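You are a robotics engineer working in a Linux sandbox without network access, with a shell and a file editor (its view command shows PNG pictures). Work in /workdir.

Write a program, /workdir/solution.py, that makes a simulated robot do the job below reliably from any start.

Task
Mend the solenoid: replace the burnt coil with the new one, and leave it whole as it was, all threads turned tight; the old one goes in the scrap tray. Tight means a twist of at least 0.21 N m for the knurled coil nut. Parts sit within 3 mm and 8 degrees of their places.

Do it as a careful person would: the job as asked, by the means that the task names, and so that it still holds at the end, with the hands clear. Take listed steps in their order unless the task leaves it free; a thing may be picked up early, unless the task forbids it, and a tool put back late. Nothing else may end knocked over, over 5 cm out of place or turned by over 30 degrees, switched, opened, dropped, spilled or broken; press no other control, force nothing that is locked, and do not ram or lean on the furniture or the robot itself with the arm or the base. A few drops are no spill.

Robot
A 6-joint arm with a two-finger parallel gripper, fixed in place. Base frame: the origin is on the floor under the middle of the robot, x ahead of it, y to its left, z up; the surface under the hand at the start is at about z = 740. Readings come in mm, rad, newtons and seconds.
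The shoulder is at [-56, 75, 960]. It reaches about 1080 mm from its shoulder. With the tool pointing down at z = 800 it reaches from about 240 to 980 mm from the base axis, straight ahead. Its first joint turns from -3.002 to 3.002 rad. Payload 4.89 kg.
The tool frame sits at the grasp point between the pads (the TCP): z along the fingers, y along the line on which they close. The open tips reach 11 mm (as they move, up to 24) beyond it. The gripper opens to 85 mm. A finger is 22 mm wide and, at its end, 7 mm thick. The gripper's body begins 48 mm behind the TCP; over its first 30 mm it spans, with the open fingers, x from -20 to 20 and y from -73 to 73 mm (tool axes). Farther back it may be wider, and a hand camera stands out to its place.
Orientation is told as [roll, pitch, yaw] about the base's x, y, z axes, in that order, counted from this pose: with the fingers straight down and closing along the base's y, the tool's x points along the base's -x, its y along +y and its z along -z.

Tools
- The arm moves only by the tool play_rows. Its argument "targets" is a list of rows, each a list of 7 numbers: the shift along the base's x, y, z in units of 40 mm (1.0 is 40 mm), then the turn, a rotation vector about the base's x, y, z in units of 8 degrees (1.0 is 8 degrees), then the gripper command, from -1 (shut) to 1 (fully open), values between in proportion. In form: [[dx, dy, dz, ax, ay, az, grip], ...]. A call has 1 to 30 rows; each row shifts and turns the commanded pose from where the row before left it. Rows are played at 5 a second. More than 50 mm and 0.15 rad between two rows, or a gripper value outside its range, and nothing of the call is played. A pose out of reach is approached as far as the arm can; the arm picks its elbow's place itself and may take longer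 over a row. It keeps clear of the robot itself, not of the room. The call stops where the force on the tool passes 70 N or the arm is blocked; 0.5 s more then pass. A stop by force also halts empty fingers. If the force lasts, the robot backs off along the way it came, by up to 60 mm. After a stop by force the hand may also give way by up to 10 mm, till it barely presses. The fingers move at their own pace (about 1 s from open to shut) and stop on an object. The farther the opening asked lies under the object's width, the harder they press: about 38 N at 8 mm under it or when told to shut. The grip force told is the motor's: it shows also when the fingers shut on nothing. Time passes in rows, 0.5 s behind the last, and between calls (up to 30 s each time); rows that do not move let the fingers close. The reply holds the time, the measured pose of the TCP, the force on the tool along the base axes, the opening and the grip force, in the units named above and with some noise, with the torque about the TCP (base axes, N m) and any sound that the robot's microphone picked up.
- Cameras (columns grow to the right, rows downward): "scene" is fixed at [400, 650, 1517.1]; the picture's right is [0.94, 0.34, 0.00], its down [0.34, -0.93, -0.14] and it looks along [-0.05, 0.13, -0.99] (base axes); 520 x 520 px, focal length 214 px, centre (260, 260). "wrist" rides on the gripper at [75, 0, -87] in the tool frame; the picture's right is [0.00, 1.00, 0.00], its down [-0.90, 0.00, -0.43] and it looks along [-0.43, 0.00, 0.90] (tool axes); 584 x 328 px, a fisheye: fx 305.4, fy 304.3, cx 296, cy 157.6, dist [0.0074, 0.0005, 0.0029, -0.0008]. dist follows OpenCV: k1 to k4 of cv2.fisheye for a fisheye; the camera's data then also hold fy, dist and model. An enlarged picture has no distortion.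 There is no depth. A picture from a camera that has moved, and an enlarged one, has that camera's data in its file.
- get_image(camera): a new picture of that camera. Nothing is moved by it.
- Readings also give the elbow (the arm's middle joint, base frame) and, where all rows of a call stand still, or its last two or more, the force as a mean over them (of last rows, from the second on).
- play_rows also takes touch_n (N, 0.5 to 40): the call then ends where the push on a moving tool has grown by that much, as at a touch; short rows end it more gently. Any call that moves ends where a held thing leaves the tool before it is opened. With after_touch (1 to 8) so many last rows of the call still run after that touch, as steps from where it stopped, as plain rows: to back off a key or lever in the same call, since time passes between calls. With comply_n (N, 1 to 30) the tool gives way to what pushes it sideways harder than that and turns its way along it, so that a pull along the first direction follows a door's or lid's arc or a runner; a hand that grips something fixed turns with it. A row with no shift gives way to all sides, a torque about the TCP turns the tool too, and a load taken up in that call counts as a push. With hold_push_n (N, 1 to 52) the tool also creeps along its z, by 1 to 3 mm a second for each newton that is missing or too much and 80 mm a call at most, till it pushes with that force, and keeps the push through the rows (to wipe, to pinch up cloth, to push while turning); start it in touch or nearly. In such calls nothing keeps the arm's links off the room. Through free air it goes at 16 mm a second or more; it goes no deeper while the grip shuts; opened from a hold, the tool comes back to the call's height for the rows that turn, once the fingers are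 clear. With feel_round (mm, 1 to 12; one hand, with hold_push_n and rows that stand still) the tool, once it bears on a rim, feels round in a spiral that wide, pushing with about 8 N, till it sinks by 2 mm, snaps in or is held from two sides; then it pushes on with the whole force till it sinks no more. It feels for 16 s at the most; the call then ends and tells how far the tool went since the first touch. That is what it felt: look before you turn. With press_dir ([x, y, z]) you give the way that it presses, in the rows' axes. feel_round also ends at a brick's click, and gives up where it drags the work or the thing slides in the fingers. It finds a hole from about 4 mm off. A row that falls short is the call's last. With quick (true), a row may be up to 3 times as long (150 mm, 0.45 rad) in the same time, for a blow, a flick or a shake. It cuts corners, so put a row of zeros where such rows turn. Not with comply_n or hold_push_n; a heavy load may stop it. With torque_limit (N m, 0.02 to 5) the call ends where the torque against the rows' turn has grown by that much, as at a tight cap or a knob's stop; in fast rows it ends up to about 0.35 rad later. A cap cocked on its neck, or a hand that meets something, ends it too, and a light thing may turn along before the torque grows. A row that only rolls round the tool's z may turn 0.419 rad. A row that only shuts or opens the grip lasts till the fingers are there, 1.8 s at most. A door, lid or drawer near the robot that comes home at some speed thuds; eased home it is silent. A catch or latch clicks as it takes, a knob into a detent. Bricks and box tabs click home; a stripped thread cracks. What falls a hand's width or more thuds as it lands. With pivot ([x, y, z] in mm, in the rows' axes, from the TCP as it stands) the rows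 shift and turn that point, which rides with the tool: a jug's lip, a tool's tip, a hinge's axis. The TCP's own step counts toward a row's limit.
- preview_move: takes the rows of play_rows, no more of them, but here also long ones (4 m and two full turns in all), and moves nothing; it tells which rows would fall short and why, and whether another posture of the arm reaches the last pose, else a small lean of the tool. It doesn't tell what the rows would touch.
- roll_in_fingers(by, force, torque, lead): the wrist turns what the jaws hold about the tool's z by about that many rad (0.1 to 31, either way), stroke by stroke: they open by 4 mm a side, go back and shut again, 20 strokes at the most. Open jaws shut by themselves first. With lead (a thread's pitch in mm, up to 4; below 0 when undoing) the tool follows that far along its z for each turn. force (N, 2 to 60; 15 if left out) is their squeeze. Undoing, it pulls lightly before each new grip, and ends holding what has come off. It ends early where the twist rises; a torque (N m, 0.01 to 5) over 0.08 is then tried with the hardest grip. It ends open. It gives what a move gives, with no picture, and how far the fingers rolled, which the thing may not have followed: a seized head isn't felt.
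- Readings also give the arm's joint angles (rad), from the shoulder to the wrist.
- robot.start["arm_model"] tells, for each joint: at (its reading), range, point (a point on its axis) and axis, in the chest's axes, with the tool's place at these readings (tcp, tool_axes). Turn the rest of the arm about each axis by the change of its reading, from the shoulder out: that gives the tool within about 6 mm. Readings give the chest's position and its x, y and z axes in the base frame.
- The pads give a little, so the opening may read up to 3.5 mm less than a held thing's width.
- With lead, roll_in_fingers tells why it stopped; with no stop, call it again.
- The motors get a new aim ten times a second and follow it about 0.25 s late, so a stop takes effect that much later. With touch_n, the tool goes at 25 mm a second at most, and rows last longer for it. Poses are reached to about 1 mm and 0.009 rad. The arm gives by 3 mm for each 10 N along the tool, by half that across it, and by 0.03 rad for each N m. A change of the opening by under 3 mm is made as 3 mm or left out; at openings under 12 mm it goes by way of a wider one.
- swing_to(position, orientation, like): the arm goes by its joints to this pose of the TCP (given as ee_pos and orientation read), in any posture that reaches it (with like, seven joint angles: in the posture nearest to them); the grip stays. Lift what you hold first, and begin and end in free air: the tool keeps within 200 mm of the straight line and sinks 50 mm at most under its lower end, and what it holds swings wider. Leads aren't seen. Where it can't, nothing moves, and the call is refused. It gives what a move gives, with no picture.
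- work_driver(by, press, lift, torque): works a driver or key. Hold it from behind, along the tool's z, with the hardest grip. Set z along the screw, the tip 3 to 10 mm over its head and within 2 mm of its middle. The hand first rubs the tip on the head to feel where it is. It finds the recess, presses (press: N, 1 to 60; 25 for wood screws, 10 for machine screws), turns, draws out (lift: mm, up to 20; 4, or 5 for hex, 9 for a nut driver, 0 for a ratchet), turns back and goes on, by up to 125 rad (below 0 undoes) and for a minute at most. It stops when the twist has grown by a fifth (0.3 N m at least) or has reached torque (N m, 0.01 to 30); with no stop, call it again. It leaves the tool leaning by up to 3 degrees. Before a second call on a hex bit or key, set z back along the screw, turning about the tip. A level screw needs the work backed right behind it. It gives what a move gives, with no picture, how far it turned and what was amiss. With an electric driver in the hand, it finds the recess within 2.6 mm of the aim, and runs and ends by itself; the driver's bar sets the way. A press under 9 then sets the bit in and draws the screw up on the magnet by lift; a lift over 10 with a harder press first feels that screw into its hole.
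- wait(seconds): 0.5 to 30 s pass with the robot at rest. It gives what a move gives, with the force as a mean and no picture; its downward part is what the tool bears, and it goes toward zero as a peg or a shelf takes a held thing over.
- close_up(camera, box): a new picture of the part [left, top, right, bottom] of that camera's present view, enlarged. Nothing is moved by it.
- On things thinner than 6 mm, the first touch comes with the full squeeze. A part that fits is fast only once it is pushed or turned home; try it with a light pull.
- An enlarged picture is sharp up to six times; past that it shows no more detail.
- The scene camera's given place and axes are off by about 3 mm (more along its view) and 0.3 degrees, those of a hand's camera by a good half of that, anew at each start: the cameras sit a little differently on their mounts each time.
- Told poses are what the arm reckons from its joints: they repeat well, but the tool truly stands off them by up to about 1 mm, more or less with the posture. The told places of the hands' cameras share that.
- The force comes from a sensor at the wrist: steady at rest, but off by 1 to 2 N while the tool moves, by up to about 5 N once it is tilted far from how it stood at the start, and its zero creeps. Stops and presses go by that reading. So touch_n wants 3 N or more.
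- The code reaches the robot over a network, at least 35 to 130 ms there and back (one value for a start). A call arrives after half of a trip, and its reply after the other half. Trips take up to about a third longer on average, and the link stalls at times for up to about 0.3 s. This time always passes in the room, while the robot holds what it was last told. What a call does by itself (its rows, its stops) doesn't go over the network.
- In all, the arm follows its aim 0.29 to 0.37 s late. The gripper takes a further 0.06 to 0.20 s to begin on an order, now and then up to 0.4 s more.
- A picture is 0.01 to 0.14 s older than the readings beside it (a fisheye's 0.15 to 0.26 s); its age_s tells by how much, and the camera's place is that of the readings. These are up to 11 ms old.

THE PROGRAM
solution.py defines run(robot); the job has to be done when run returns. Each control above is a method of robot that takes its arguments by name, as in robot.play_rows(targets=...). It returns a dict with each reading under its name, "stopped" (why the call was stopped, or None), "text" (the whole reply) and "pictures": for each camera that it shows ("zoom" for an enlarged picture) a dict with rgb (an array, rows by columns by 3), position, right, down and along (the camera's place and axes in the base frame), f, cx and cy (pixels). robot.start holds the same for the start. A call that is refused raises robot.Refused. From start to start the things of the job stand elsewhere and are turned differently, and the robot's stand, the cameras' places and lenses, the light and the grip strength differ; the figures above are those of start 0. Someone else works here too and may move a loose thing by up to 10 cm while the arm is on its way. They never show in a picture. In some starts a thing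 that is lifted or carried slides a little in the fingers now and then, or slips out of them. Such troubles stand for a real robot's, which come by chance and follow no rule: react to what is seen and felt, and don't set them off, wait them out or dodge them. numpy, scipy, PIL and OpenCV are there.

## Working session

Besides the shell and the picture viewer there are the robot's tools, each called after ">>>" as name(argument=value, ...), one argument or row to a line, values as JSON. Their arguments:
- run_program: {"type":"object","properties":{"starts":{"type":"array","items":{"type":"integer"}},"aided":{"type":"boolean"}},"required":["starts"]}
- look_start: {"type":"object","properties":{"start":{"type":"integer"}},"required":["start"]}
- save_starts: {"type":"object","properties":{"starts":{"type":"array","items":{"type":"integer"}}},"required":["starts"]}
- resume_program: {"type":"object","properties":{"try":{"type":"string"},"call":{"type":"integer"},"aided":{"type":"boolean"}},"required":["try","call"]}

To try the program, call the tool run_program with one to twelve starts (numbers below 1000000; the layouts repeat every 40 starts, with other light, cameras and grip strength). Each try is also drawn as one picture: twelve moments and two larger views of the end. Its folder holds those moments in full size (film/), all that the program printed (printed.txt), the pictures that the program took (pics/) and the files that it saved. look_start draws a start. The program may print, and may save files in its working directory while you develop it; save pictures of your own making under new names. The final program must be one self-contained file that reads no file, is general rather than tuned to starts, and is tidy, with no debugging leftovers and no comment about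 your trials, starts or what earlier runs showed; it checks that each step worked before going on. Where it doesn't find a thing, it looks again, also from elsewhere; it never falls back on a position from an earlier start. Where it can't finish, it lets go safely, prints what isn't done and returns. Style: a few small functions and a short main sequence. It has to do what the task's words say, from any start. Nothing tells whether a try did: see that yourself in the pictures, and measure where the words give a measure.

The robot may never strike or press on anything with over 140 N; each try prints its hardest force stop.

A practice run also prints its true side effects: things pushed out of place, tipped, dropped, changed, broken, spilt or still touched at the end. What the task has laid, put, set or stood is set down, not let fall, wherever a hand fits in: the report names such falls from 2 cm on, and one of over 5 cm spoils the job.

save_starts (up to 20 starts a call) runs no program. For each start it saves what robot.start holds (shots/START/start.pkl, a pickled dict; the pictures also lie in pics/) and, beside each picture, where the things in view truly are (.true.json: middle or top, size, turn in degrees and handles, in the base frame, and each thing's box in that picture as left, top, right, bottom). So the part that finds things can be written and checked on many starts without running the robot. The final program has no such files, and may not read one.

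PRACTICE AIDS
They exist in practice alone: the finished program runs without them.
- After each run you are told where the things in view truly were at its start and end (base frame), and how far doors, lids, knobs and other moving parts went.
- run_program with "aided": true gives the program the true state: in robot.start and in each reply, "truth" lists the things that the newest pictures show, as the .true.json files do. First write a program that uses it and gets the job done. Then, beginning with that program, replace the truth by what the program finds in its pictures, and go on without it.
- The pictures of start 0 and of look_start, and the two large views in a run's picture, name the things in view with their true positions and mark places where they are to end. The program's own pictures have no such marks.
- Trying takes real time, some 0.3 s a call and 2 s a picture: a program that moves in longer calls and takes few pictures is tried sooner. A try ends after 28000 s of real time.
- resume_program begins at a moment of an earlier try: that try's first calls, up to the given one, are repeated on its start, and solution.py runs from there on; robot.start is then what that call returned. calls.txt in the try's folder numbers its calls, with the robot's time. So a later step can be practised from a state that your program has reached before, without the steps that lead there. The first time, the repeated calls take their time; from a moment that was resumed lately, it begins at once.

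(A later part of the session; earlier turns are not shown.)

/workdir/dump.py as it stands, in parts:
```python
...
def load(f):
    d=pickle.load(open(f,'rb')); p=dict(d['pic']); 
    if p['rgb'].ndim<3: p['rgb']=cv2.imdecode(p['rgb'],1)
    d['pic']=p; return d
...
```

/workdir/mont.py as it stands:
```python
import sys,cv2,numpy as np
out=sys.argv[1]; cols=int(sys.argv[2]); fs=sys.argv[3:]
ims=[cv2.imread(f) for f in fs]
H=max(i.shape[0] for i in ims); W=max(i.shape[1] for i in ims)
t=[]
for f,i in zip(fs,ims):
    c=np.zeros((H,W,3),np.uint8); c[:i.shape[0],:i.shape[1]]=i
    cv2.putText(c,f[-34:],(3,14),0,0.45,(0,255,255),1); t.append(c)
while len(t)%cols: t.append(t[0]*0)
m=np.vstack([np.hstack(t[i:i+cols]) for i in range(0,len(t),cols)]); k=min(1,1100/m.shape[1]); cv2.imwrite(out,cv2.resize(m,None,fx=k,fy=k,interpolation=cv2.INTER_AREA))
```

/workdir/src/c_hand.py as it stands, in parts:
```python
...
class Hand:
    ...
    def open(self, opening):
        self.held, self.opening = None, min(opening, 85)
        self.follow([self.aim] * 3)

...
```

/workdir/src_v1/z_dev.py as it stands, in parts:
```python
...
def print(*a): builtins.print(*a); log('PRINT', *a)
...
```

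>>> run_program(
  starts=[3,6,7,2,4,8,9,10],
  aided=true,
)

```text
start 3: the program ran to its end; ended at 459 s after 232 calls; force stops 7, the hardest at 816 N; side effects: pressed on sv bench with the arm or base; pressed on sv valve with the arm or base; picture: runs/016_start3/film.png
truly, at the start (base frame, mm): new coil middle [468.0, 583.0, 762.0], turned -8.0 degrees; knurled coil nut middle [573.0, 643.0, 860.0], turned -45.0 degrees; burnt coil middle [567.0, 638.0, 832.0], turned -45.0 degrees; scrap tray top [735.0, 509.0, 744.0], turned -45.0 degrees
truly, at the end (base frame, mm): new coil middle [432.0, 769.0, 762.0], turned -117.0 degrees; knurled coil nut middle [522.0, 534.0, 746.0], turned 30.0 degrees; burnt coil middle [729.0, 503.0, 766.0], turned -45.0 degrees; scrap tray top [735.0, 509.0, 744.0], turned -45.0 degrees; scrap tray middle [735.0, 509.0, 755.0], turned -45.0 degrees
take_off_nut: the coil nut slipped out of the fingers
fit_new_coil: the new coil slipped out of the fingers
fit_new_coil: the new coil slipped out of the fingers
fit_new_coil: the new coil slipped out of the fingers
fit_new_coil: the hand is caught
fit_new_coil: the hand is caught
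fit_new_coil: the hand is caught
fit_new_coil: the hand is caught
withdraw: the hand is caught
withdraw: the hand is caught
withdraw: the arm stopped on its way
withdraw: the hand is caught
withdraw: the arm stopped on its way
withdraw: the arm stopped on its way
Not done: fit_new_coil, put_on_nut
calls 232 time 459.0

start 6: the program ran to its end; ended at 605 s after 283 calls; force stops 0; side effects: none; picture: runs/016_start6/film.png
truly, at the start (base frame, mm): new coil middle [521.0, 668.0, 762.0], turned -134.0 degrees; burnt coil middle [638.0, 638.0, 832.0], turned -45.0 degrees; scrap tray top [806.0, 509.0, 744.0], turned -45.0 degrees
truly, at the end (base frame, mm): new coil middle [638.0, 638.0, 832.0], turned -45.0 degrees; knurled coil nut middle [643.0, 643.0, 860.0], turned 54.0 degrees; burnt coil middle [802.0, 503.0, 766.0], turned -46.0 degrees; scrap tray top [806.0, 509.0, 744.0], turned -45.0 degrees; scrap tray middle [806.0, 509.0, 755.0], turned -45.0 degrees; leaflet middle [671.0, 857.0, 873.0], turned -37.0 degrees
scrap_old_coil: the hand is caught
fit_new_coil: the new coil is no longer there
fit_new_coil: the new coil slipped out of the fingers
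The solenoid is mended.
calls 283 time 605.3

start 7: the program ran to its end; ended at 668 s after 316 calls; force stops 0; side effects: none; picture: runs/016_start7/film.png
truly, at the start (base frame, mm): new coil middle [587.0, 442.0, 762.0], turned 161.0 degrees; knurled coil nut middle [608.0, 538.0, 860.0], turned -45.0 degrees; burnt coil middle [603.0, 532.0, 832.0], turned -45.0 degrees; scrap tray top [771.0, 403.0, 744.0], turned -45.0 degrees
truly, at the end (base frame, mm): new coil middle [602.0, 532.0, 832.0], turned -45.0 degrees; knurled coil nut middle [608.0, 538.0, 860.0], turned 12.0 degrees; burnt coil middle [765.0, 396.0, 766.0], turned -45.0 degrees; scrap tray top [771.0, 403.0, 744.0], turned -45.0 degrees; scrap tray middle [771.0, 403.0, 755.0], turned -45.0 degrees
put_on_nut: the coil nut is no longer there
put_on_nut: the coil nut slipped out of the fingers
The solenoid is mended.
calls 316 time 667.5

start 2: the program ran to its end; ended at 594 s after 253 calls; force stops 0; side effects: none; picture: runs/016_start2/film.png
truly, at the start (base frame, mm): new coil middle [456.0, 783.0, 762.0], turned -56.0 degrees; knurled coil nut middle [537.0, 608.0, 860.0], turned -45.0 degrees; burnt coil middle [532.0, 603.0, 832.0], turned -45.0 degrees; scrap tray top [700.0, 474.0, 744.0], turned -45.0 degrees
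truly, at the end (base frame, mm): new coil middle [532.0, 603.0, 832.0], turned -45.0 degrees; knurled coil nut middle [537.0, 608.0, 860.0], turned 48.0 degrees; burnt coil middle [698.0, 466.0, 766.0], turned -19.0 degrees; scrap tray top [700.0, 474.0, 744.0], turned -45.0 degrees; scrap tray middle [700.0, 474.0, 755.0], turned -45.0 degrees
scrap_old_coil: the hand is caught
The solenoid is mended.
calls 253 time 593.5

start 4: the program ran to its end; ended at 653 s after 293 calls; force stops 0; side effects: none; picture: runs/016_start4/film.png
truly, at the start (base frame, mm): new coil middle [496.0, 484.0, 762.0], turned 101.0 degrees; knurled coil nut middle [643.0, 502.0, 860.0], turned -45.0 degrees; burnt coil middle [638.0, 497.0, 832.0], turned -45.0 degrees; scrap tray top [806.0, 368.0, 744.0], turned -45.0 degrees
truly, at the end (base frame, mm): new coil middle [638.0, 497.0, 832.0], turned -46.0 degrees; knurled coil nut middle [643.0, 502.0, 860.0], turned 56.0 degrees; burnt coil middle [800.0, 362.0, 766.0], turned -45.0 degrees; scrap tray top [806.0, 368.0, 744.0], turned -45.0 degrees; scrap tray middle [806.0, 368.0, 755.0], turned -45.0 degrees
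The solenoid is mended.
calls 293 time 652.5

start 8: the program ran to its end; ended at 552 s after 258 calls; force stops 0; side effects: none; picture: runs/016_start8/film.png
truly, at the start (base frame, mm): new coil middle [460.0, 749.0, 762.0], turned -63.0 degrees; knurled coil nut middle [573.0, 573.0, 860.0], turned -45.0 degrees; burnt coil middle [567.0, 567.0, 832.0], turned -45.0 degrees; scrap tray top [735.0, 438.0, 744.0], turned -45.0 degrees
truly, at the end (base frame, mm): new coil middle [567.0, 567.0, 832.0], turned -45.0 degrees; knurled coil nut middle [573.0, 573.0, 860.0], turned 46.0 degrees; burnt coil middle [729.0, 433.0, 766.0], turned -46.0 degrees; scrap tray top [735.0, 438.0, 744.0], turned -45.0 degrees; scrap tray middle [735.0, 438.0, 755.0], turned -45.0 degrees
scrap_old_coil: the hand is caught
The solenoid is mended.
calls 258 time 551.5

start 9: the program ran to its end; ended at 578 s after 264 calls; force stops 0; side effects: none; picture: runs/016_start9/film.png
truly, at the start (base frame, mm): new coil middle [462.0, 634.0, 762.0], turned -14.0 degrees; knurled coil nut middle [573.0, 643.0, 860.0], turned -45.0 degrees; burnt coil middle [567.0, 638.0, 832.0], turned -45.0 degrees; scrap tray top [735.0, 509.0, 744.0], turned -45.0 degrees
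truly, at the end (base frame, mm): new coil middle [567.0, 638.0, 832.0], turned -45.0 degrees; knurled coil nut middle [573.0, 643.0, 860.0], turned 48.0 degrees; burnt coil middle [730.0, 503.0, 766.0], turned -46.0 degrees; scrap tray top [735.0, 509.0, 744.0], turned -45.0 degrees; scrap tray middle [735.0, 509.0, 755.0], turned -45.0 degrees
scrap_old_coil: the hand is caught
fit_new_coil: the new coil is no longer there
The solenoid is mended.
calls 264 time 577.7

start 10: the program ran to its end; ended at 572 s after 253 calls; force stops 0; side effects: none; picture: runs/016_start10/film.png
truly, at the start (base frame, mm): new coil middle [565.0, 640.0, 762.0], turned -85.0 degrees; burnt coil middle [674.0, 603.0, 832.0], turned -45.0 degrees; scrap tray top [841.0, 474.0, 744.0], turned -45.0 degrees
truly, at the end (base frame, mm): new coil middle [674.0, 603.0, 832.0], turned -45.0 degrees; knurled coil nut middle [679.0, 608.0, 860.0], turned 48.0 degrees; burnt coil middle [836.0, 468.0, 766.0], turned -46.0 degrees; scrap tray top [841.0, 474.0, 744.0], turned -45.0 degrees; scrap tray middle [841.0, 474.0, 755.0], turned -45.0 degrees
The solenoid is mended.
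calls 253 time 572.3
```

```bash
cd /workdir; n=$(grep -n "hand is caught" runs/016_start3/log.txt | head -1 | cut -d: -f1); sed -n "$((n-22)),$((n+12))p" runs/016_start3/log.txt | cut -c1-330; echo; for s in 6 2 8 9; do grep -B3 "PRINT.*hand is caught" runs/016_start$s/log.txt | cut -c1-200; done
```

```text
 #201 407.1 n=2 d=[0.0, 0.0, 0.0] r=[0.0, 0.0, -0.0]  -> [400.9, 562.5, 1060.4] [-0.003, 0.003, 0.772] F[-0.26, -0.35, -0.81] T-0.02 w85.2 g0.0 
 #202 close_up {'camera': 'wrist', 'box': [289, 25, 385, 121]}
SEES new coil 0.969 [354.4, 589.3, 764.9] yaw -34.7 z-axis [0.0, 0.01, -1.0] err [-1.8, -0.5, 2.9] true yaw 55.0 tilt 180 cpu 1.6
 #203 411.0 n=7 d=[-46.5, 26.8, -135.1] r=[0.0, 0.0, 0.08]  -> [355.1, 589.3, 925.5] [0.0, -0.002, 0.845] F[0.0, -0.2, 0.3] T0.0 w85.2 g0.0 
 #204 412.1 n=2 d=[0.0, 0.0, 0.0] r=[-0.0, -0.0, 0.0]  -> [354.7, 589.0, 925.4] [0.002, -0.002, 0.845] F[-0.09, -0.36, 0.14] T0.0 w85.2 g0.1 
 #205 close_up {'camera': 'wrist', 'box': [223, 38, 368, 183]}
SEES new coil 0.975 [354.4, 589.7, 763.8] yaw -34.8 z-axis [0.01, 0.01, -1.0] err [-1.8, -0.0, 1.8] true yaw 55.0 tilt 180 cpu 1.6
 #207 417.0 n=11 d=[-0.3, 0.5, -106.6] r=[-0.0, 0.0, -1.45]  -> [355.0, 589.0, 818.8] [-0.004, -0.002, -0.606] F[-0.2, -0.2, 0.1] T-0.02 w53.2 g0.1 
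 #208 418.1 n=2 d=[0.0, 0.0, 0.0] r=[0.0, -0.0, -0.0]  -> [355.0, 589.1, 819.0] [-0.002, -0.002, -0.604] F[-0.36, -0.2, 0.2] T-0.02 w53.2 g0.0 
 #209 close_up {'camera': 'wrist', 'box': [178, 51, 413, 286]}
SEES new coil 0.967 [354.9, 589.9, 761.4] yaw -34.5 z-axis [0.01, -0.0, -1.0] err [-1.3, 0.2, -0.6] true yaw 55.0 tilt 180 cpu 0.1
 #211 419.3 n=1 d=[0.2, 0.6, -0.1] r=[0.0, 0.0, 0.0]  -> [355.0, 589.1, 819.0] [-0.002, -0.002, -0.604] F[-0.3, -0.3, 0.1] T-0.02 w53.2 g0.2 
 #212 422.3 n=10 d=[-0.0, 0.2, -48.4] r=[0.0, 0.0, 0.0] {'touch_n': 6} -> [354.6, 589.9, 770.3] [-0.004, -0.002, -0.604] F[-0.3, -0.4, -0.3] T-0.01 w53.2 g0.1 
 #213 424.0 n=3 d=[0.0, 0.0, 0.0] r=[0.0, -0.0, 0.0]  -> [355.5, 589.8, 770.5] [0.0, 0.004, -0.604] F[-0.59, -0.63, -0.01] T-0.01 w40.0 g41.0 
 #215 427.1 n=6 d=[0.0, 0.0, 56.1] r=[-0.0, 0.0, -0.0] {'touch_n': 25} -> [355.3, 589.4, 826.5] [0.0, 0.005, -0.604] F[0.0, -0.2, -2.5] T-0.02 w40.0 g40.2 
 #216 428.4 n=3 d=[44.9, -27.3, 0.0] r=[-0.0, -0.0, 0.0]  -> [400.3, 562.7, 826.1] [0.0, 0.005, -0.604] F[-0.7, 0.0, -1.8] T-0.01 w40.0 g40.1 
 #217 434.7 n=28 d=[-8.3, 2.0, 0.1] r=[-2.01, -0.62, 2.78]  -> [391.5, 565.6, 826.8] [0.014, 1.138, 2.885] F[-0.2, -2.6, -2.7] T0.3 w40.0 g40.3 
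 #218 435.7 n=1 d=[0.1, -0.3, 0.0] r=[0.0, 0.0, -0.0]  -> [392.0, 564.7, 826.4] [0.012, 1.138, 2.882] F[-0.1, -2.5, -2.6] T0.3 w40.0 g40.3 
 #219 438.2 n=9 d=[-0.1, -0.1, -44.2] r=[0.0, 0.0, 0.0] {'touch_n': 7} -> [392.3, 565.5, 782.4] [-0.002, 1.131, 2.871] F[-0.1, -2.8, -1.9] T0.34 w40.0 g40.4 
 #220 440.9 n=16 d=[-0.2, -0.3, -25.0] r=[-0.0, -0.0, -0.0] {'touch_n': 4} -> [392.0, 565.4, 769.9] [-0.002, 1.131, 2.871] F[-0.2, -2.1, -0.4] T0.3 w40.0 g40.3 {'stopped in row 11': 'the force on the tool changed by as much as was asked; the commanded p'}
 #221 442.7 n=3 d=[0.0, 0.0, 0.0] r=[0.0, 0.0, 0.0]  -> [392.0, 565.4, 769.9] [-0.002, 1.131, 2.87] F[-0.21, -2.57, -0.4] T0.33 w52.9 g0.2 
 #222 444.7 n=5 d=[0.0, 0.0, 48.9] r=[0.0, -0.0, -0.0] {'touch_n': 25} -> [488.0, 641.7, 817.3] [-1.16, 1.132, 1.51] F[90.4, 241.2, -140.8] T-24.55 w85.7 g0.6 {'the forearm leant on something, up to 540 N': '', 'hardest press of base, trunk or arm so far': '321 N', 'stopped in row 2': 'the force on the tool changed by as much as
PRINT fit_new_coil: the hand is caught
 #223 445.5 n=5 d=[0.0, 0.0, 41.6] r=[-0.0, 0.0, 0.0] {'touch_n': 25} -> [596.2, 621.3, 874.0] [-1.325, 0.97, 1.199] F[57.5, -4.8, -17.9] T0.03 w82.8 g0.1 {'hardest press of base, trunk or arm so far': '321 N', 'stopped in row 1': 'the force on the tool changed by as much as was asked; the commanded p'}
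PRINT fit_new_coil: the hand is caught
 #224 446.2 n=4 d=[0.0, 0.0, 32.8] r=[0.0, -0.0, 0.0] {'touch_n': 25} -> [567.8, 624.0, 820.9] [-1.33, 0.955, 1.213] F[11.4, -6.1, -19.0] T0.31 w83.1 g0.0 {'hardest press of base, trunk or arm so far': '321 N', 'stops so far': '1, the hardest at 126 N', 'stopped in row 1': 'the force on the tool passed its limit at 126 N (the re
PRINT fit_new_coil: the hand is caught
 #225 447.2 n=9 d=[0.0, 0.0, 85.9] r=[0.0, -0.0, 0.0] {'touch_n': 25} -> [630.1, 616.9, 893.3] [-1.374, 0.838, 1.117] F[36.9, 12.5, -2.5] T-1.93 w79.6 g0.1 {'the forearm leant on something, up to 281 N': '', 'hardest press of base, trunk or arm so far': '321 N', 'stops so far': '2, the hardest at 816 N', 'stopped in row 1': 'the
PRINT fit_new_coil: the hand is caught
STEP withdraw
 #226 447.9 n=1 d=[0.0, 0.0, 5.8] r=[0.0, 0.0, -0.0] {'touch_n': 25} -> [612.2, 614.5, 875.2] [-1.375, 0.812, 1.141] F[13.6, -20.4, 7.0] T0.69 w81.6 g0.1 {'out of reach, approached as far as the arm can': 'row 1 (row 1: joint 5 at its end (1 is at the shoulder); short by 6.0 ', 'hardest press of base, trunk or arm so far': '321 
PRINT withdraw: the hand is caught
 #227 449.8 n=4 d=[0.0, 0.0, 31.6] r=[-0.0, -0.0, -0.0] {'touch_n': 25} -> [626.1, 666.9, 939.5] [-1.525, 0.604, 1.489] F[10.5, 19.7, 4.4] T-1.66 w78.9 g0.2 {'out of reach, approached as far as the arm can': 'row 1 (row 1: joint 5 at its end (1 is at the shoulder); short by 8.0 ', 'the forearm leant on something, up to 1183 N': 
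PRINT withdraw: the hand is caught
 #228 450.4 n=16 d=[-125.2, -133.4, 120.8] r=[1.06, 1.43, -0.93]  -> [622.6, 644.7, 900.4] [-1.402, 0.696, 1.504] F[-2.4, -9.2, 3.4] T0.7 w76.8 g0.0 {'the forearm leant on something, up to 55 N': '', 'hardest press of base, trunk or arm so far': '1104 N', 'stops so far': '5, the hardest at 816 N', 'stopped in row 1': 'the force 

 #106 253.5 n=3 d=[0.0, 0.0, 0.0] r=[0.0, 0.0, -0.0]  -> [573.7, 571.1, 768.6] [-0.005, -0.002, 2.107] F[0.65, -0.09, 0.61] T0.04 w39.6 g0.1 
STEP scrap_old_coil
 #107 255.3 n=6 d=[0.0, 0.0, 59.2] r=[-0.0, -0.0, 0.0] {'touch_n': 25} -> [568.6, 568.6, 786.4] [-0.014, 0.004, 2.107] F[-4.0, -2.6, 2.1] T0.07 w85.1 g0.2 {'stopped in row 3': 'the force on the tool c
PRINT scrap_old_coil: the hand is caught
 #106 266.3 n=3 d=[0.0, 0.0, 0.0] r=[-0.0, 0.0, -0.0]  -> [467.0, 536.1, 767.0] [0.0, -0.002, 2.172] F[-0.48, -0.92, 0.37] T0.01 w39.5 g0.0 
STEP scrap_old_coil
 #107 269.3 n=6 d=[0.0, 0.0, 59.4] r=[-0.0, 0.0, -0.0] {'touch_n': 25} -> [462.1, 531.1, 804.3] [0.029, 0.005, 2.168] F[-0.9, -1.2, -1.2] T-0.01 w84.3 g0.0 {'stopped in row 6': 'the force on the tool 
PRINT scrap_old_coil: the hand is caught
 #106 247.0 n=3 d=[0.0, 0.0, 0.0] r=[0.0, 0.0, 0.0]  -> [501.9, 503.0, 774.2] [0.0, -0.005, 2.141] F[-0.68, -0.33, -0.25] T0.0 w39.5 g0.0 
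STEP scrap_old_coil
 #107 249.6 n=6 d=[0.0, 0.0, 53.0] r=[-0.0, 0.0, -0.0] {'touch_n': 25} -> [495.7, 496.8, 802.3] [0.035, -0.003, 2.134] F[-2.6, -1.9, -4.2] T0.0 w84.4 g0.1 {'stopped in row 6': 'the force on the tool c
PRINT scrap_old_coil: the hand is caught
 #106 252.7 n=3 d=[0.0, 0.0, 0.0] r=[0.0, -0.0, -0.0]  -> [503.4, 573.7, 766.8] [-0.003, -0.002, 2.123] F[-0.27, -0.61, 0.22] T0.03 w39.6 g0.0 
STEP scrap_old_coil
 #107 255.0 n=7 d=[0.0, 0.0, 60.4] r=[0.0, -0.0, 0.0] {'touch_n': 25} -> [499.1, 569.6, 798.2] [-0.027, -0.009, 2.117] F[-0.6, -3.5, 8.1] T-0.14 w85.1 g1.1 {'stopped in row 5': 'the force on the tool 
PRINT scrap_old_coil: the hand is caught
```

View /workdir/runs/016_start3/film.png

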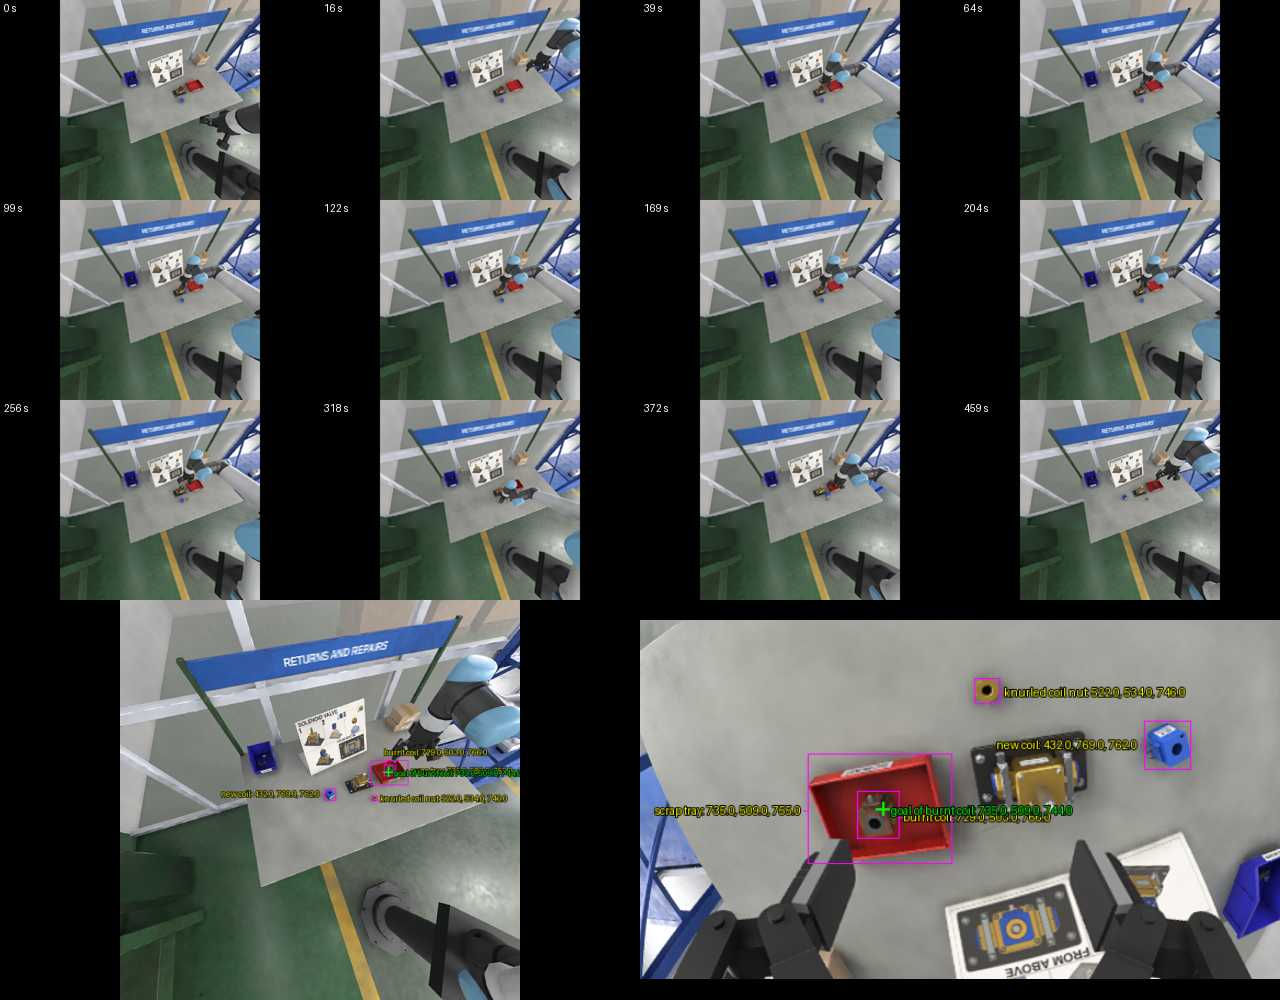

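```bash
cd /workdir && grep -n "" runs/016_start3/calls.txt | sed -n '240,275p' | cut -c1-200; grep "#222 " runs/016_start3/log.txt | cut -c200-700; python3 - <<'E'
import pickle,numpy as np
s=pickle.load(open('shots/3/start.pkl','rb'))
m=s['arm_model']; print(type(m)); print(m if not isinstance(m,dict) else {k:v for k,v in m.items()})
print(s['joint angles'], s['ee_pos'], s['chest position'], s['chest axes'])
E
```

```text
540 N': '', 'hardest press of base, trunk or arm so far': '321 N', 'stopped in row 2': 'the force on the tool changed by as much as was asked; the commanded p'}
<class 'dict'>
{'at': [0.95016, -0.1302, 0.0, 1.80397, 1.67395, 1.5701, 0.95016], 'range': [[-2.96706, 2.96706], [-1.65806, 1.95477], [0.0, 0.0], [0.03491, 2.86234], [-1.15192, 4.76475], [-2.96706, 2.96706], [-3.05433, 3.05433]], 'point': [[60.0, 0.0, 0.0], [-52.3, 80.3, 0.0], [-52.3, 80.3, 0.0], [22.2, -40.8, 421.4], [249.0, 276.4, 381.1], [145.6, 350.2, 381.1], [203.8, 431.6, 281.1]], 'axis': [[0.0, 0.0, 1.0], [-0.8135, 0.5816, 0.0], [0.0, 0.0, 0.0], [-0.8135, 0.5816, 0.0], [0.8135, -0.5816, 0.0], [-0.5816, -0.8135, -0.0002], [-0.0005, 0.0006, -1.0]], 'slides': [False, False, False, False, False, False, False], 'tcp': [203.7, 431.7, 139.1], 'tool_axes': [[-1.0, 0.0, 0.0005], [0.0, 1.0, 0.0006], [-0.0005, 0.0006, -1.0]]}
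[0.949, -0.131, 0.0, 1.805, 1.674, 1.571, 0.949] [203.9, 431.6, 1099.2] [-0.1, 0.1, 959.8] [[1.0, 0.0, 0.0], [0.0, 1.0, 0.0], [0.0, 0.0, 1.0]]
```

```bash
cd /workdir && wc -l runs/016_start3/calls.txt; tail -22 runs/016_start3/calls.txt | cut -c1-160
```

```text
232 runs/016_start3/calls.txt
211 419.3 s play_rows
212 422.3 s play_rows
213 424.0 s play_rows
214 424.1 s preview_move
215 427.1 s play_rows
216 428.4 s play_rows
217 434.7 s play_rows
218 435.7 s play_rows
219 438.2 s play_rows
220 440.9 s play_rows
221 442.7 s play_rows
222 444.7 s play_rows
223 445.5 s play_rows
224 446.2 s play_rows
225 447.2 s play_rows
226 447.9 s play_rows
227 449.8 s play_rows
228 450.4 s play_rows
229 451.8 s play_rows
230 454.4 s play_rows
231 455.6 s play_rows
232 459.0 s play_rows
```

```bash
cd /workdir && cp solution.py keep_016.py && cat > probe1.py <<'E'
import numpy as np
def run(robot):
    s=robot.start
    print(s['joint angles'], s['ee_pos'], s['orientation'], s['elbow'])
    print(robot.preview_move(targets=[[0,0,0.245,0,0,0,0.24]]*5)['text'][:600])
    for i in range(5):
        r=robot.play_rows(targets=[[0,0,0.1,0,0,0,0.24]])
        print(r['joint angles'], r['ee_pos'], r['orientation'], r['force'], r['stopped'])
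        if abs(r['orientation'][0])>0.1: print(r['text'][:900]); break
E
cp probe1.py solution.py
```

```text
(no output)
```

>>> resume_program(
  try="016_start3",
  call=221,
)

```text
start 3: the program ran to its end; ended at 447 s after 6 calls; force stops 0; side effects: none; picture: runs/017_start3/film.png
truly, at the start (base frame, mm): new coil middle [468.0, 583.0, 762.0], turned -8.0 degrees; knurled coil nut middle [573.0, 643.0, 860.0], turned -45.0 degrees; burnt coil middle [567.0, 638.0, 832.0], turned -45.0 degrees; scrap tray top [735.0, 509.0, 744.0], turned -45.0 degrees
truly, at the end (base frame, mm): new coil middle [389.0, 566.0, 767.0], turned -105.0 degrees; knurled coil nut middle [522.0, 534.0, 746.0], turned 30.0 degrees; burnt coil middle [729.0, 503.0, 766.0], turned -45.0 degrees; scrap tray top [735.0, 509.0, 744.0], turned -45.0 degrees; scrap tray middle [735.0, 509.0, 755.0], turned -45.0 degrees
[1.168, 0.977, 0.0, 1.709, 2.964, 2.684, -1.876] [392.2, 565.3, 769.8] [-0.002, 1.131, 2.869] [192.0, 326.7, 1197.0]
every row is in reach
[1.168, 0.969, 0.0, 1.712, 2.957, 2.684, -1.876] [392.0, 565.4, 774.1] [0.0, 1.131, 2.871] [0.0, -2.6, -0.8] None
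[1.168, 0.962, 0.0, 1.714, 2.951, 2.684, -1.876] [392.0, 565.2, 777.5] [-0.002, 1.131, 2.871] [0.1, -2.8, -1.0] None
[1.168, 0.953, 0.0, 1.716, 2.946, 2.684, -1.876] [391.9, 565.3, 781.8] [-0.002, 1.131, 2.871] [0.0, -3.0, -1.1] None
[1.168, 0.944, 0.0, 1.719, 2.939, 2.684, -1.876] [391.9, 565.2, 786.0] [0.0, 1.131, 2.871] [-0.6, -2.6, -0.9] None
[1.168, 0.935, 0.0, 1.721, 2.932, 2.684, -1.876] [391.8, 565.0, 790.0] [-0.002, 1.131, 2.871] [-0.3, -2.2, -1.1] None
```

```bash
cd /workdir && cat > solution.py <<'E'
def run(robot):
    r=robot.play_rows(targets=[[0,0,0.245,0,0,0,0.24]]*5, touch_n=25)
    print(r['joint angles'], r['ee_pos'], r['orientation'], r['force'], r['stopped']); print(r['text'][:900])
E
```

```text
(no output)
```

>>> resume_program(
  try="016_start3",
  call=221,
)

```text
start 3: the program ran to its end; ended at 445 s after 1 calls; force stops 0; side effects: none; picture: runs/018_start3/film.png
truly, at the start (base frame, mm): new coil middle [468.0, 583.0, 762.0], turned -8.0 degrees; knurled coil nut middle [573.0, 643.0, 860.0], turned -45.0 degrees; burnt coil middle [567.0, 638.0, 832.0], turned -45.0 degrees; scrap tray top [735.0, 509.0, 744.0], turned -45.0 degrees
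truly, at the end (base frame, mm): new coil middle [389.0, 566.0, 767.0], turned -105.0 degrees; knurled coil nut middle [522.0, 534.0, 746.0], turned 30.0 degrees; burnt coil middle [729.0, 503.0, 766.0], turned -45.0 degrees; scrap tray top [735.0, 509.0, 744.0], turned -45.0 degrees; scrap tray middle [735.0, 509.0, 755.0], turned -45.0 degrees
[1.166, 0.874, 0.0, 1.737, 2.89, 2.684, -1.878] [392.1, 564.7, 818.9] [0.0, 1.131, 2.871] [0.3, -2.6, -1.4] None
time_s: 445.3
ee_pos: [392.1, 564.7, 818.9]
orientation: [0.0, 1.131, 2.871]
force: [0.3, -2.6, -1.4]
ft_torque: [0.07, -0.12, 0.3]
gripper_width: 52.4
grasp_force: 0.0
joint angles: [1.166, 0.874, 0.0, 1.737, 2.89, 2.684, -1.878]
elbow: [182.0, 301.9, 1232.8]
joints allow a turn about the tool's z of: [2.443, -1.047]
chest position: [-0.1, 0.1, 959.8]
chest axes: [[1.0, 0.0, 0.0], [0.0, 1.0, 0.0], [0.0, 0.0, 1.0]]
```

```bash
cd /workdir && cat > solution.py <<'E'
def run(robot):
    r=robot.play_rows(targets=[[0,0,0.2445,0,0,0,1.0]]*5, touch_n=25)
    print(r['text'][:1500])
E
```

```text
(no output)
```

>>> resume_program(
  try="016_start3",
  call=221,
)

```text
start 3: the program ran to its end; ended at 446 s after 1 calls; force stops 0; side effects: pressed on sv bench with the arm or base; picture: runs/019_start3/film.png
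truly, at the start (base frame, mm): new coil middle [468.0, 583.0, 762.0], turned -8.0 degrees; knurled coil nut middle [573.0, 643.0, 860.0], turned -45.0 degrees; burnt coil middle [567.0, 638.0, 832.0], turned -45.0 degrees; scrap tray top [735.0, 509.0, 744.0], turned -45.0 degrees
truly, at the end (base frame, mm): knurled coil nut middle [522.0, 534.0, 746.0], turned 30.0 degrees; burnt coil middle [729.0, 503.0, 766.0], turned -45.0 degrees; scrap tray top [735.0, 509.0, 744.0], turned -45.0 degrees; scrap tray middle [735.0, 509.0, 755.0], turned -45.0 degrees; leaflet middle [732.0, 885.0, 873.0], turned -36.0 degrees
time_s: 444.4
ee_pos: [491.7, 621.2, 869.4]
orientation: [-0.997, 1.045, 1.71]
force: [65.4, 163.3, -116.5]
ft_torque: [1.78, -12.38, -15.16]
gripper_width: 82.8
grasp_force: 0.1
joint angles: [1.093, 1.023, 0.0, 1.356, 2.744, 2.843, -1.499]
elbow: [222.0, 324.9, 1182.0]
joints allow a turn about the tool's z of: [0.0, 0.0]
the forearm leant on something, up to 406 N
chest position: [-2.3, 0.3, 959.9]
chest axes: [[1.0, -0.0019, 0.0031], [0.0019, 1.0, -0.0004], [-0.0031, 0.0004, 1.0]]
hardest press of base, trunk or arm so far: 184 N
stopped in row 2: the force on the tool changed by as much as was asked; the commanded pose now lies on the row's line, as far along as the tool got
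```

```bash
cd /workdir && ls runs/019_start3/film | tr '\n' ' '; cat > solution.py <<'E'
def run(robot):
    robot.get_image(camera='wrist'); robot.get_image(camera='scene')
    for w in (58,64,70,76,81,85):
        r=robot.play_rows(targets=[[0,0,0,0,0,0,w/42.5-1]])
        print(w, r['gripper_width'], r['joint angles'], r['ee_pos'], r['force'], r['ft_torque'], r['stopped'])
        robot.get_image(camera='wrist')
        if abs(r['orientation'][0])>0.1: break
E
```

```text
00_441s.png 01_441s.png 02_441s.png 03_441s.png 04_441s.png 05_441s.png 06_446s.png 07_446s.png 08_446s.png 09_446s.png 10_446s.png 11_446s.png 
```

>>> resume_program(
  try="016_start3",
  call=221,
)

```text
start 3: the program ran to its end; ended at 449 s after 8 calls; force stops 1, the hardest at 363 N; side effects: pressed on sv bench with the arm or base; picture: runs/020_start3/film.png
truly, at the start (base frame, mm): new coil middle [468.0, 583.0, 762.0], turned -8.0 degrees; knurled coil nut middle [573.0, 643.0, 860.0], turned -45.0 degrees; burnt coil middle [567.0, 638.0, 832.0], turned -45.0 degrees; scrap tray top [735.0, 509.0, 744.0], turned -45.0 degrees
truly, at the end (base frame, mm): new coil middle [531.0, 579.0, 767.0], turned -11.0 degrees; knurled coil nut middle [522.0, 534.0, 746.0], turned 30.0 degrees; burnt coil middle [729.0, 503.0, 766.0], turned -45.0 degrees; scrap tray top [735.0, 509.0, 744.0], turned -45.0 degrees; scrap tray middle [735.0, 509.0, 755.0], turned -45.0 degrees; leaflet middle [732.0, 885.0, 873.0], turned -36.0 degrees
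58 58.8 [1.168, 0.977, 0.0, 1.709, 2.964, 2.684, -1.876] [392.2, 565.3, 769.8] [-0.3, -2.6, -0.5] [0.08, -0.04, 0.32] None
64 63.9 [1.166, 0.984, 0.0, 1.702, 2.965, 2.686, -1.874] [393.6, 565.9, 767.8] [5.9, 3.6, -9.9] [0.22, -0.57, 0.02] None
70 41.1 [1.063, 1.229, 0.0, 1.155, 2.971, 3.012, -1.637] [526.5, 625.3, 844.5] [217.5, 0.3, 177.2] [-4.58, 12.68, 4.14] stopped in row 1: the force on the tool passed its limit at 363 N (the readings are from after the stop); the commanded pose is now the measured one
```

```bash
cd /workdir && ls runs/020_start3/pics | grep png | tr '\n' ' '; P=runs/020_start3/pics; python3 mont.py v/a.png 2 $(ls $P/*wrist.png | tail -4)
```

```text
262_wrist.png 263_scene.png 265_wrist.png 267_wrist.png 269_wrist.png 
```

View /workdir/v/a.png

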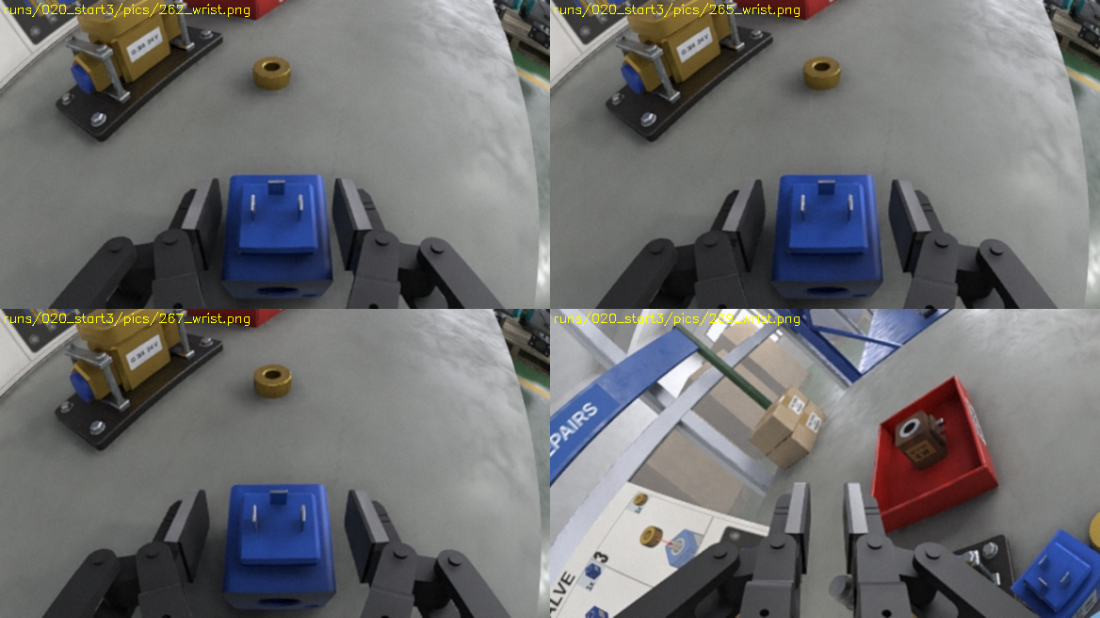

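```bash
cd /workdir && cat > fk.py <<'E'
import pickle,numpy as np
from scipy.spatial.transform import Rotation as R
from scipy.optimize import least_squares
m=pickle.load(open('shots/3/start.pkl','rb'))['arm_model']; off=np.array([0,0,960.])
def fk(q):
    T=np.eye(4); pts=[]; axs=[]
    for a,p,q0,qi in zip(m['axis'],m['point'],m['at'],q):
        a=np.array(a); p=np.array(p); pts.append(T[:3,:3]@p+T[:3,3]+off); axs.append(T[:3,:3]@a)
        M=np.eye(4); M[:3,:3]=R.from_rotvec(a*(qi-q0)).as_matrix(); M[:3,3]=p-M[:3,:3]@p; T=T@M
    return np.array(pts),np.array(axs),T[:3,:3]@m['tcp']+T[:3,3]+off,T[:3,:3]@np.array(m['tool_axes']).T
def ik(p,Rh,q0):
    Rt=Rh@np.diag([-1,1,-1])
    f=lambda q:np.r_[fk(q)[2]-p,200*R.from_matrix(fk(q)[3]@Rt.T).as_rotvec(),q[2]]
    return least_squares(f,q0).x
def report(q):
    pts,axs,tcp,A=fk(q)
    hand=np.array([tcp+A@[x,y,z] for x in(-18,18) for y in(-73,73) for z in(-20,-48,-78)]+[tcp+A@[100,y,-z] for y in(-30,30) for z in (65,110)])
    seg=lambda a,b:np.linspace(a,b,40)
    w1=seg(pts[4]-50*(pts[5]-pts[4])/127,pts[5]); fa=seg(pts[3],pts[4])
    d=lambda s:np.linalg.norm(hand[:,None]-s[None],axis=2).min()
    print(np.round(q,2),'hand to wrist-1 axis %.0f, to forearm axis %.0f, wrist-1 z %.0f at'%(d(w1),d(fa),pts[4][2]),np.round(pts[4][:2]))
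if __name__=='__main__':
    q=np.array([1.168,0.977,0,1.709,2.964,2.684,-1.876]); print(np.round(fk(q)[2])); report(q)
    for spot in([392,565,770],[480,330,770],[560,560,770]):
      for rel in(-1.6,-1.9,-2.1,-2.3):
        p=np.array(spot,float); mid=np.arctan2(p[1],p[0])-0.18; q=np.array([mid,0.9,0,1.7,2.6,1.57,-rel])
        for t in np.linspace(0,65,8):
            q=ik(p,(R.from_rotvec([0,0,mid+rel])*R.from_rotvec([0,np.radians(t),0])).as_matrix(),q)
        print(spot,rel,end=' '); report(q)
E
python3 fk.py; grep -B1 -A9 "left the tool" runs/016_start3/log.txt | grep -E "SEES|stopped" | cut -c1-170; sed -n '/#100 /,/#106 /p' runs/016_start8/log.txt | cut -c1-190
```

```text
[391. 566. 770.]
[ 1.17  0.98  0.    1.71  2.96  2.68 -1.88] hand to wrist-1 axis 52, to forearm axis 64, wrist-1 z 846 at [259. 485.]
[392, 565, 770] -1.6 [0.48 0.82 0.   1.73 2.03 0.51 0.99] hand to wrist-1 axis 149, to forearm axis 276, wrist-1 z 922 at [525. 252.]
[392, 565, 770] -1.9 [0.47 0.85 0.   1.95 2.84 0.44 1.61] hand to wrist-1 axis 167, to forearm axis 283, wrist-1 z 869 at [457. 209.]
[392, 565, 770] -2.1 [0.48 0.93 0.   2.02 3.39 0.49 2.07] hand to wrist-1 axis 167, to forearm axis 288, wrist-1 z 829 at [426. 198.]
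[392, 565, 770] -2.3 [ 0.51  0.99 -0.    2.05  3.79  0.62  2.43] hand to wrist-1 axis 174, to forearm axis 295, wrist-1 z 804 at [403. 200.]
[480, 330, 770] -1.6 [-0.01  0.67  0.    2.05  2.01  0.59  0.78] hand to wrist-1 axis 141, to forearm axis 266, wrist-1 z 937 at [486.   1.]
[480, 330, 770] -1.9 [-0.05  0.69 -0.    2.28  2.67  0.46  1.24] hand to wrist-1 axis 162, to forearm axis 281, wrist-1 z 902 at [399. -10.]
[480, 330, 770] -2.1 [-0.06  0.81  0.    2.38  3.29  0.44  1.69] hand to wrist-1 axis 166, to forearm axis 284, wrist-1 z 862 at [350.  -9.]
[480, 330, 770] -2.3 [-0.04  0.96 -0.    2.4   3.88  0.51  2.15] hand to wrist-1 axis 168, to forearm axis 290, wrist-1 z 823 at [322.  -3.]
[560, 560, 770] -1.6 [0.36 0.97 0.   1.41 1.95 0.48 1.09] hand to wrist-1 axis 154, to forearm axis 280, wrist-1 z 914 at [639. 225.]
[560, 560, 770] -1.9 [0.35 0.98 0.   1.64 2.79 0.44 1.75] hand to wrist-1 axis 166, to forearm axis 284, wrist-1 z 856 at [571. 196.]
[560, 560, 770] -2.1 [0.37 1.03 0.   1.71 3.28 0.52 2.18] hand to wrist-1 axis 169, to forearm axis 290, wrist-1 z 820 at [542. 192.]
[560, 560, 770] -2.3 [0.4  1.06 0.   1.75 3.62 0.66 2.5 ] hand to wrist-1 axis 176, to forearm axis 294, wrist-1 z 799 at [519. 199.]
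 #101 246.3 n=8 d=[-54.1, -118.0, -87.9] r=[0.0, -0.0, -1.05]  -> [517.3, 525.1, 822.0] [-0.002, 0.0, 2.11] F[0.0, 0.3, -0.3] T0.01 w0.0 g12.3 {'stopped in row 8': 'the h
SEES coil nut 0.097 [571.9, 643.3, 847.2] yaw 45.2 z-axis [0.0, 0.0, 1.0] err [49.9, 109.3, 101.2] true yaw 31.0 tilt 0 cpu 0.0
 #151 324.3 n=8 d=[103.2, 52.9, 88.1] r=[0.01, -0.0, -0.64]  -> [521.5, 617.4, 913.8] [-0.002, -0.002, 1.103] F[-0.5, -0.2, -0.6] T-0.01 w2.4 g0.8 {'stopped in row 5': 't
SEES new coil 0.969 [528.6, 581.9, 761.9] yaw 127.7 z-axis [0.79, 0.61, 0.02] err [-1.8, -0.0, 2.0] true yaw -144.0 tilt 90 cpu 1.6
 #167 353.1 n=8 d=[-133.4, -13.2, -52.6] r=[0.0, 0.0, -0.0]  -> [410.4, 563.3, 827.7] [0.002, -0.003, 0.662] F[-0.2, -0.4, -0.4] T-0.01 w16.8 g1.5 {'stopped in row 8': 't
SEES new coil 0.075 [446.5, 594.2, 719.0] yaw -59.6 z-axis [-0.34, -0.2, 0.92] err [-130.3, 55.7, -48.0] true yaw 38.0 tilt 90 cpu 1.6
 #192 392.0 n=7 d=[-0.4, -0.4, 0.5] r=[-0.0, -0.0, 0.89]  -> [400.3, 562.0, 823.5] [0.003, 0.0, 1.203] F[-0.5, -0.4, -0.4] T0.0 w1.5 g0.9 {'stopped in row 5': 'the held t
SEES new coil 0.830 [359.1, 593.5, 759.6] yaw 54.9 z-axis [0.18, 0.15, -0.97] err [4.9, -6.5, -4.1] true yaw 55.0 tilt 180 cpu 1.5
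 #100 237.2 n=2 d=[0.0, 0.0, 12.8] r=[0.0, 0.0, 0.0] {'touch_n': 25} -> [570.9, 575.7, 910.2] [0.002, -0.005, -3.138] F[-0.9, -0.2, -1.6] T0.0 w28.1 g43.5 
 #101 239.5 n=8 d=[-68.9, -73.0, -80.1] r=[0.0, -0.0, -1.0]  -> [502.6, 502.6, 830.2] [-0.002, 0.003, 2.147] F[-0.5, -0.3, -0.4] T0.01 w28.1 g44.3 
 #102 240.3 n=1 d=[-0.3, 0.1, -0.0] r=[0.0, 0.0, -0.0]  -> [501.8, 503.0, 830.3] [-0.002, 0.004, 2.15] F[-0.5, 0.3, -0.6] T0.0 w28.1 g43.8 
 #103 241.2 n=1 d=[0.0, -0.0, 0.0] r=[0.0, 0.0, -0.0]  -> [501.9, 502.9, 830.3] [-0.002, 0.004, 2.15] F[-0.5, 0.3, -0.9] T0.0 w28.1 g43.7 
 #104 244.0 n=11 d=[-0.0, -0.0, -51.2] r=[0.0, 0.0, -0.0] {'touch_n': 7} -> [501.7, 503.1, 778.6] [0.004, -0.005, 2.141] F[-0.4, -0.2, -0.2] T0.02 w28.1 g44.0 
 #105 245.6 n=16 d=[0.0, -0.1, -24.9] r=[-0.0, -0.0, 0.0] {'touch_n': 4} -> [501.9, 503.0, 774.1] [0.002, -0.005, 2.141] F[-0.6, 0.2, -1.1] T0.0 w28.1 g43.5 {'stopped in row 5': 'the force o
 #106 247.0 n=3 d=[0.0, 0.0, 0.0] r=[0.0, 0.0, 0.0]  -> [501.9, 503.0, 774.2] [0.0, -0.005, 2.141] F[-0.68, -0.33, -0.25] T0.0 w39.5 g0.0 
```

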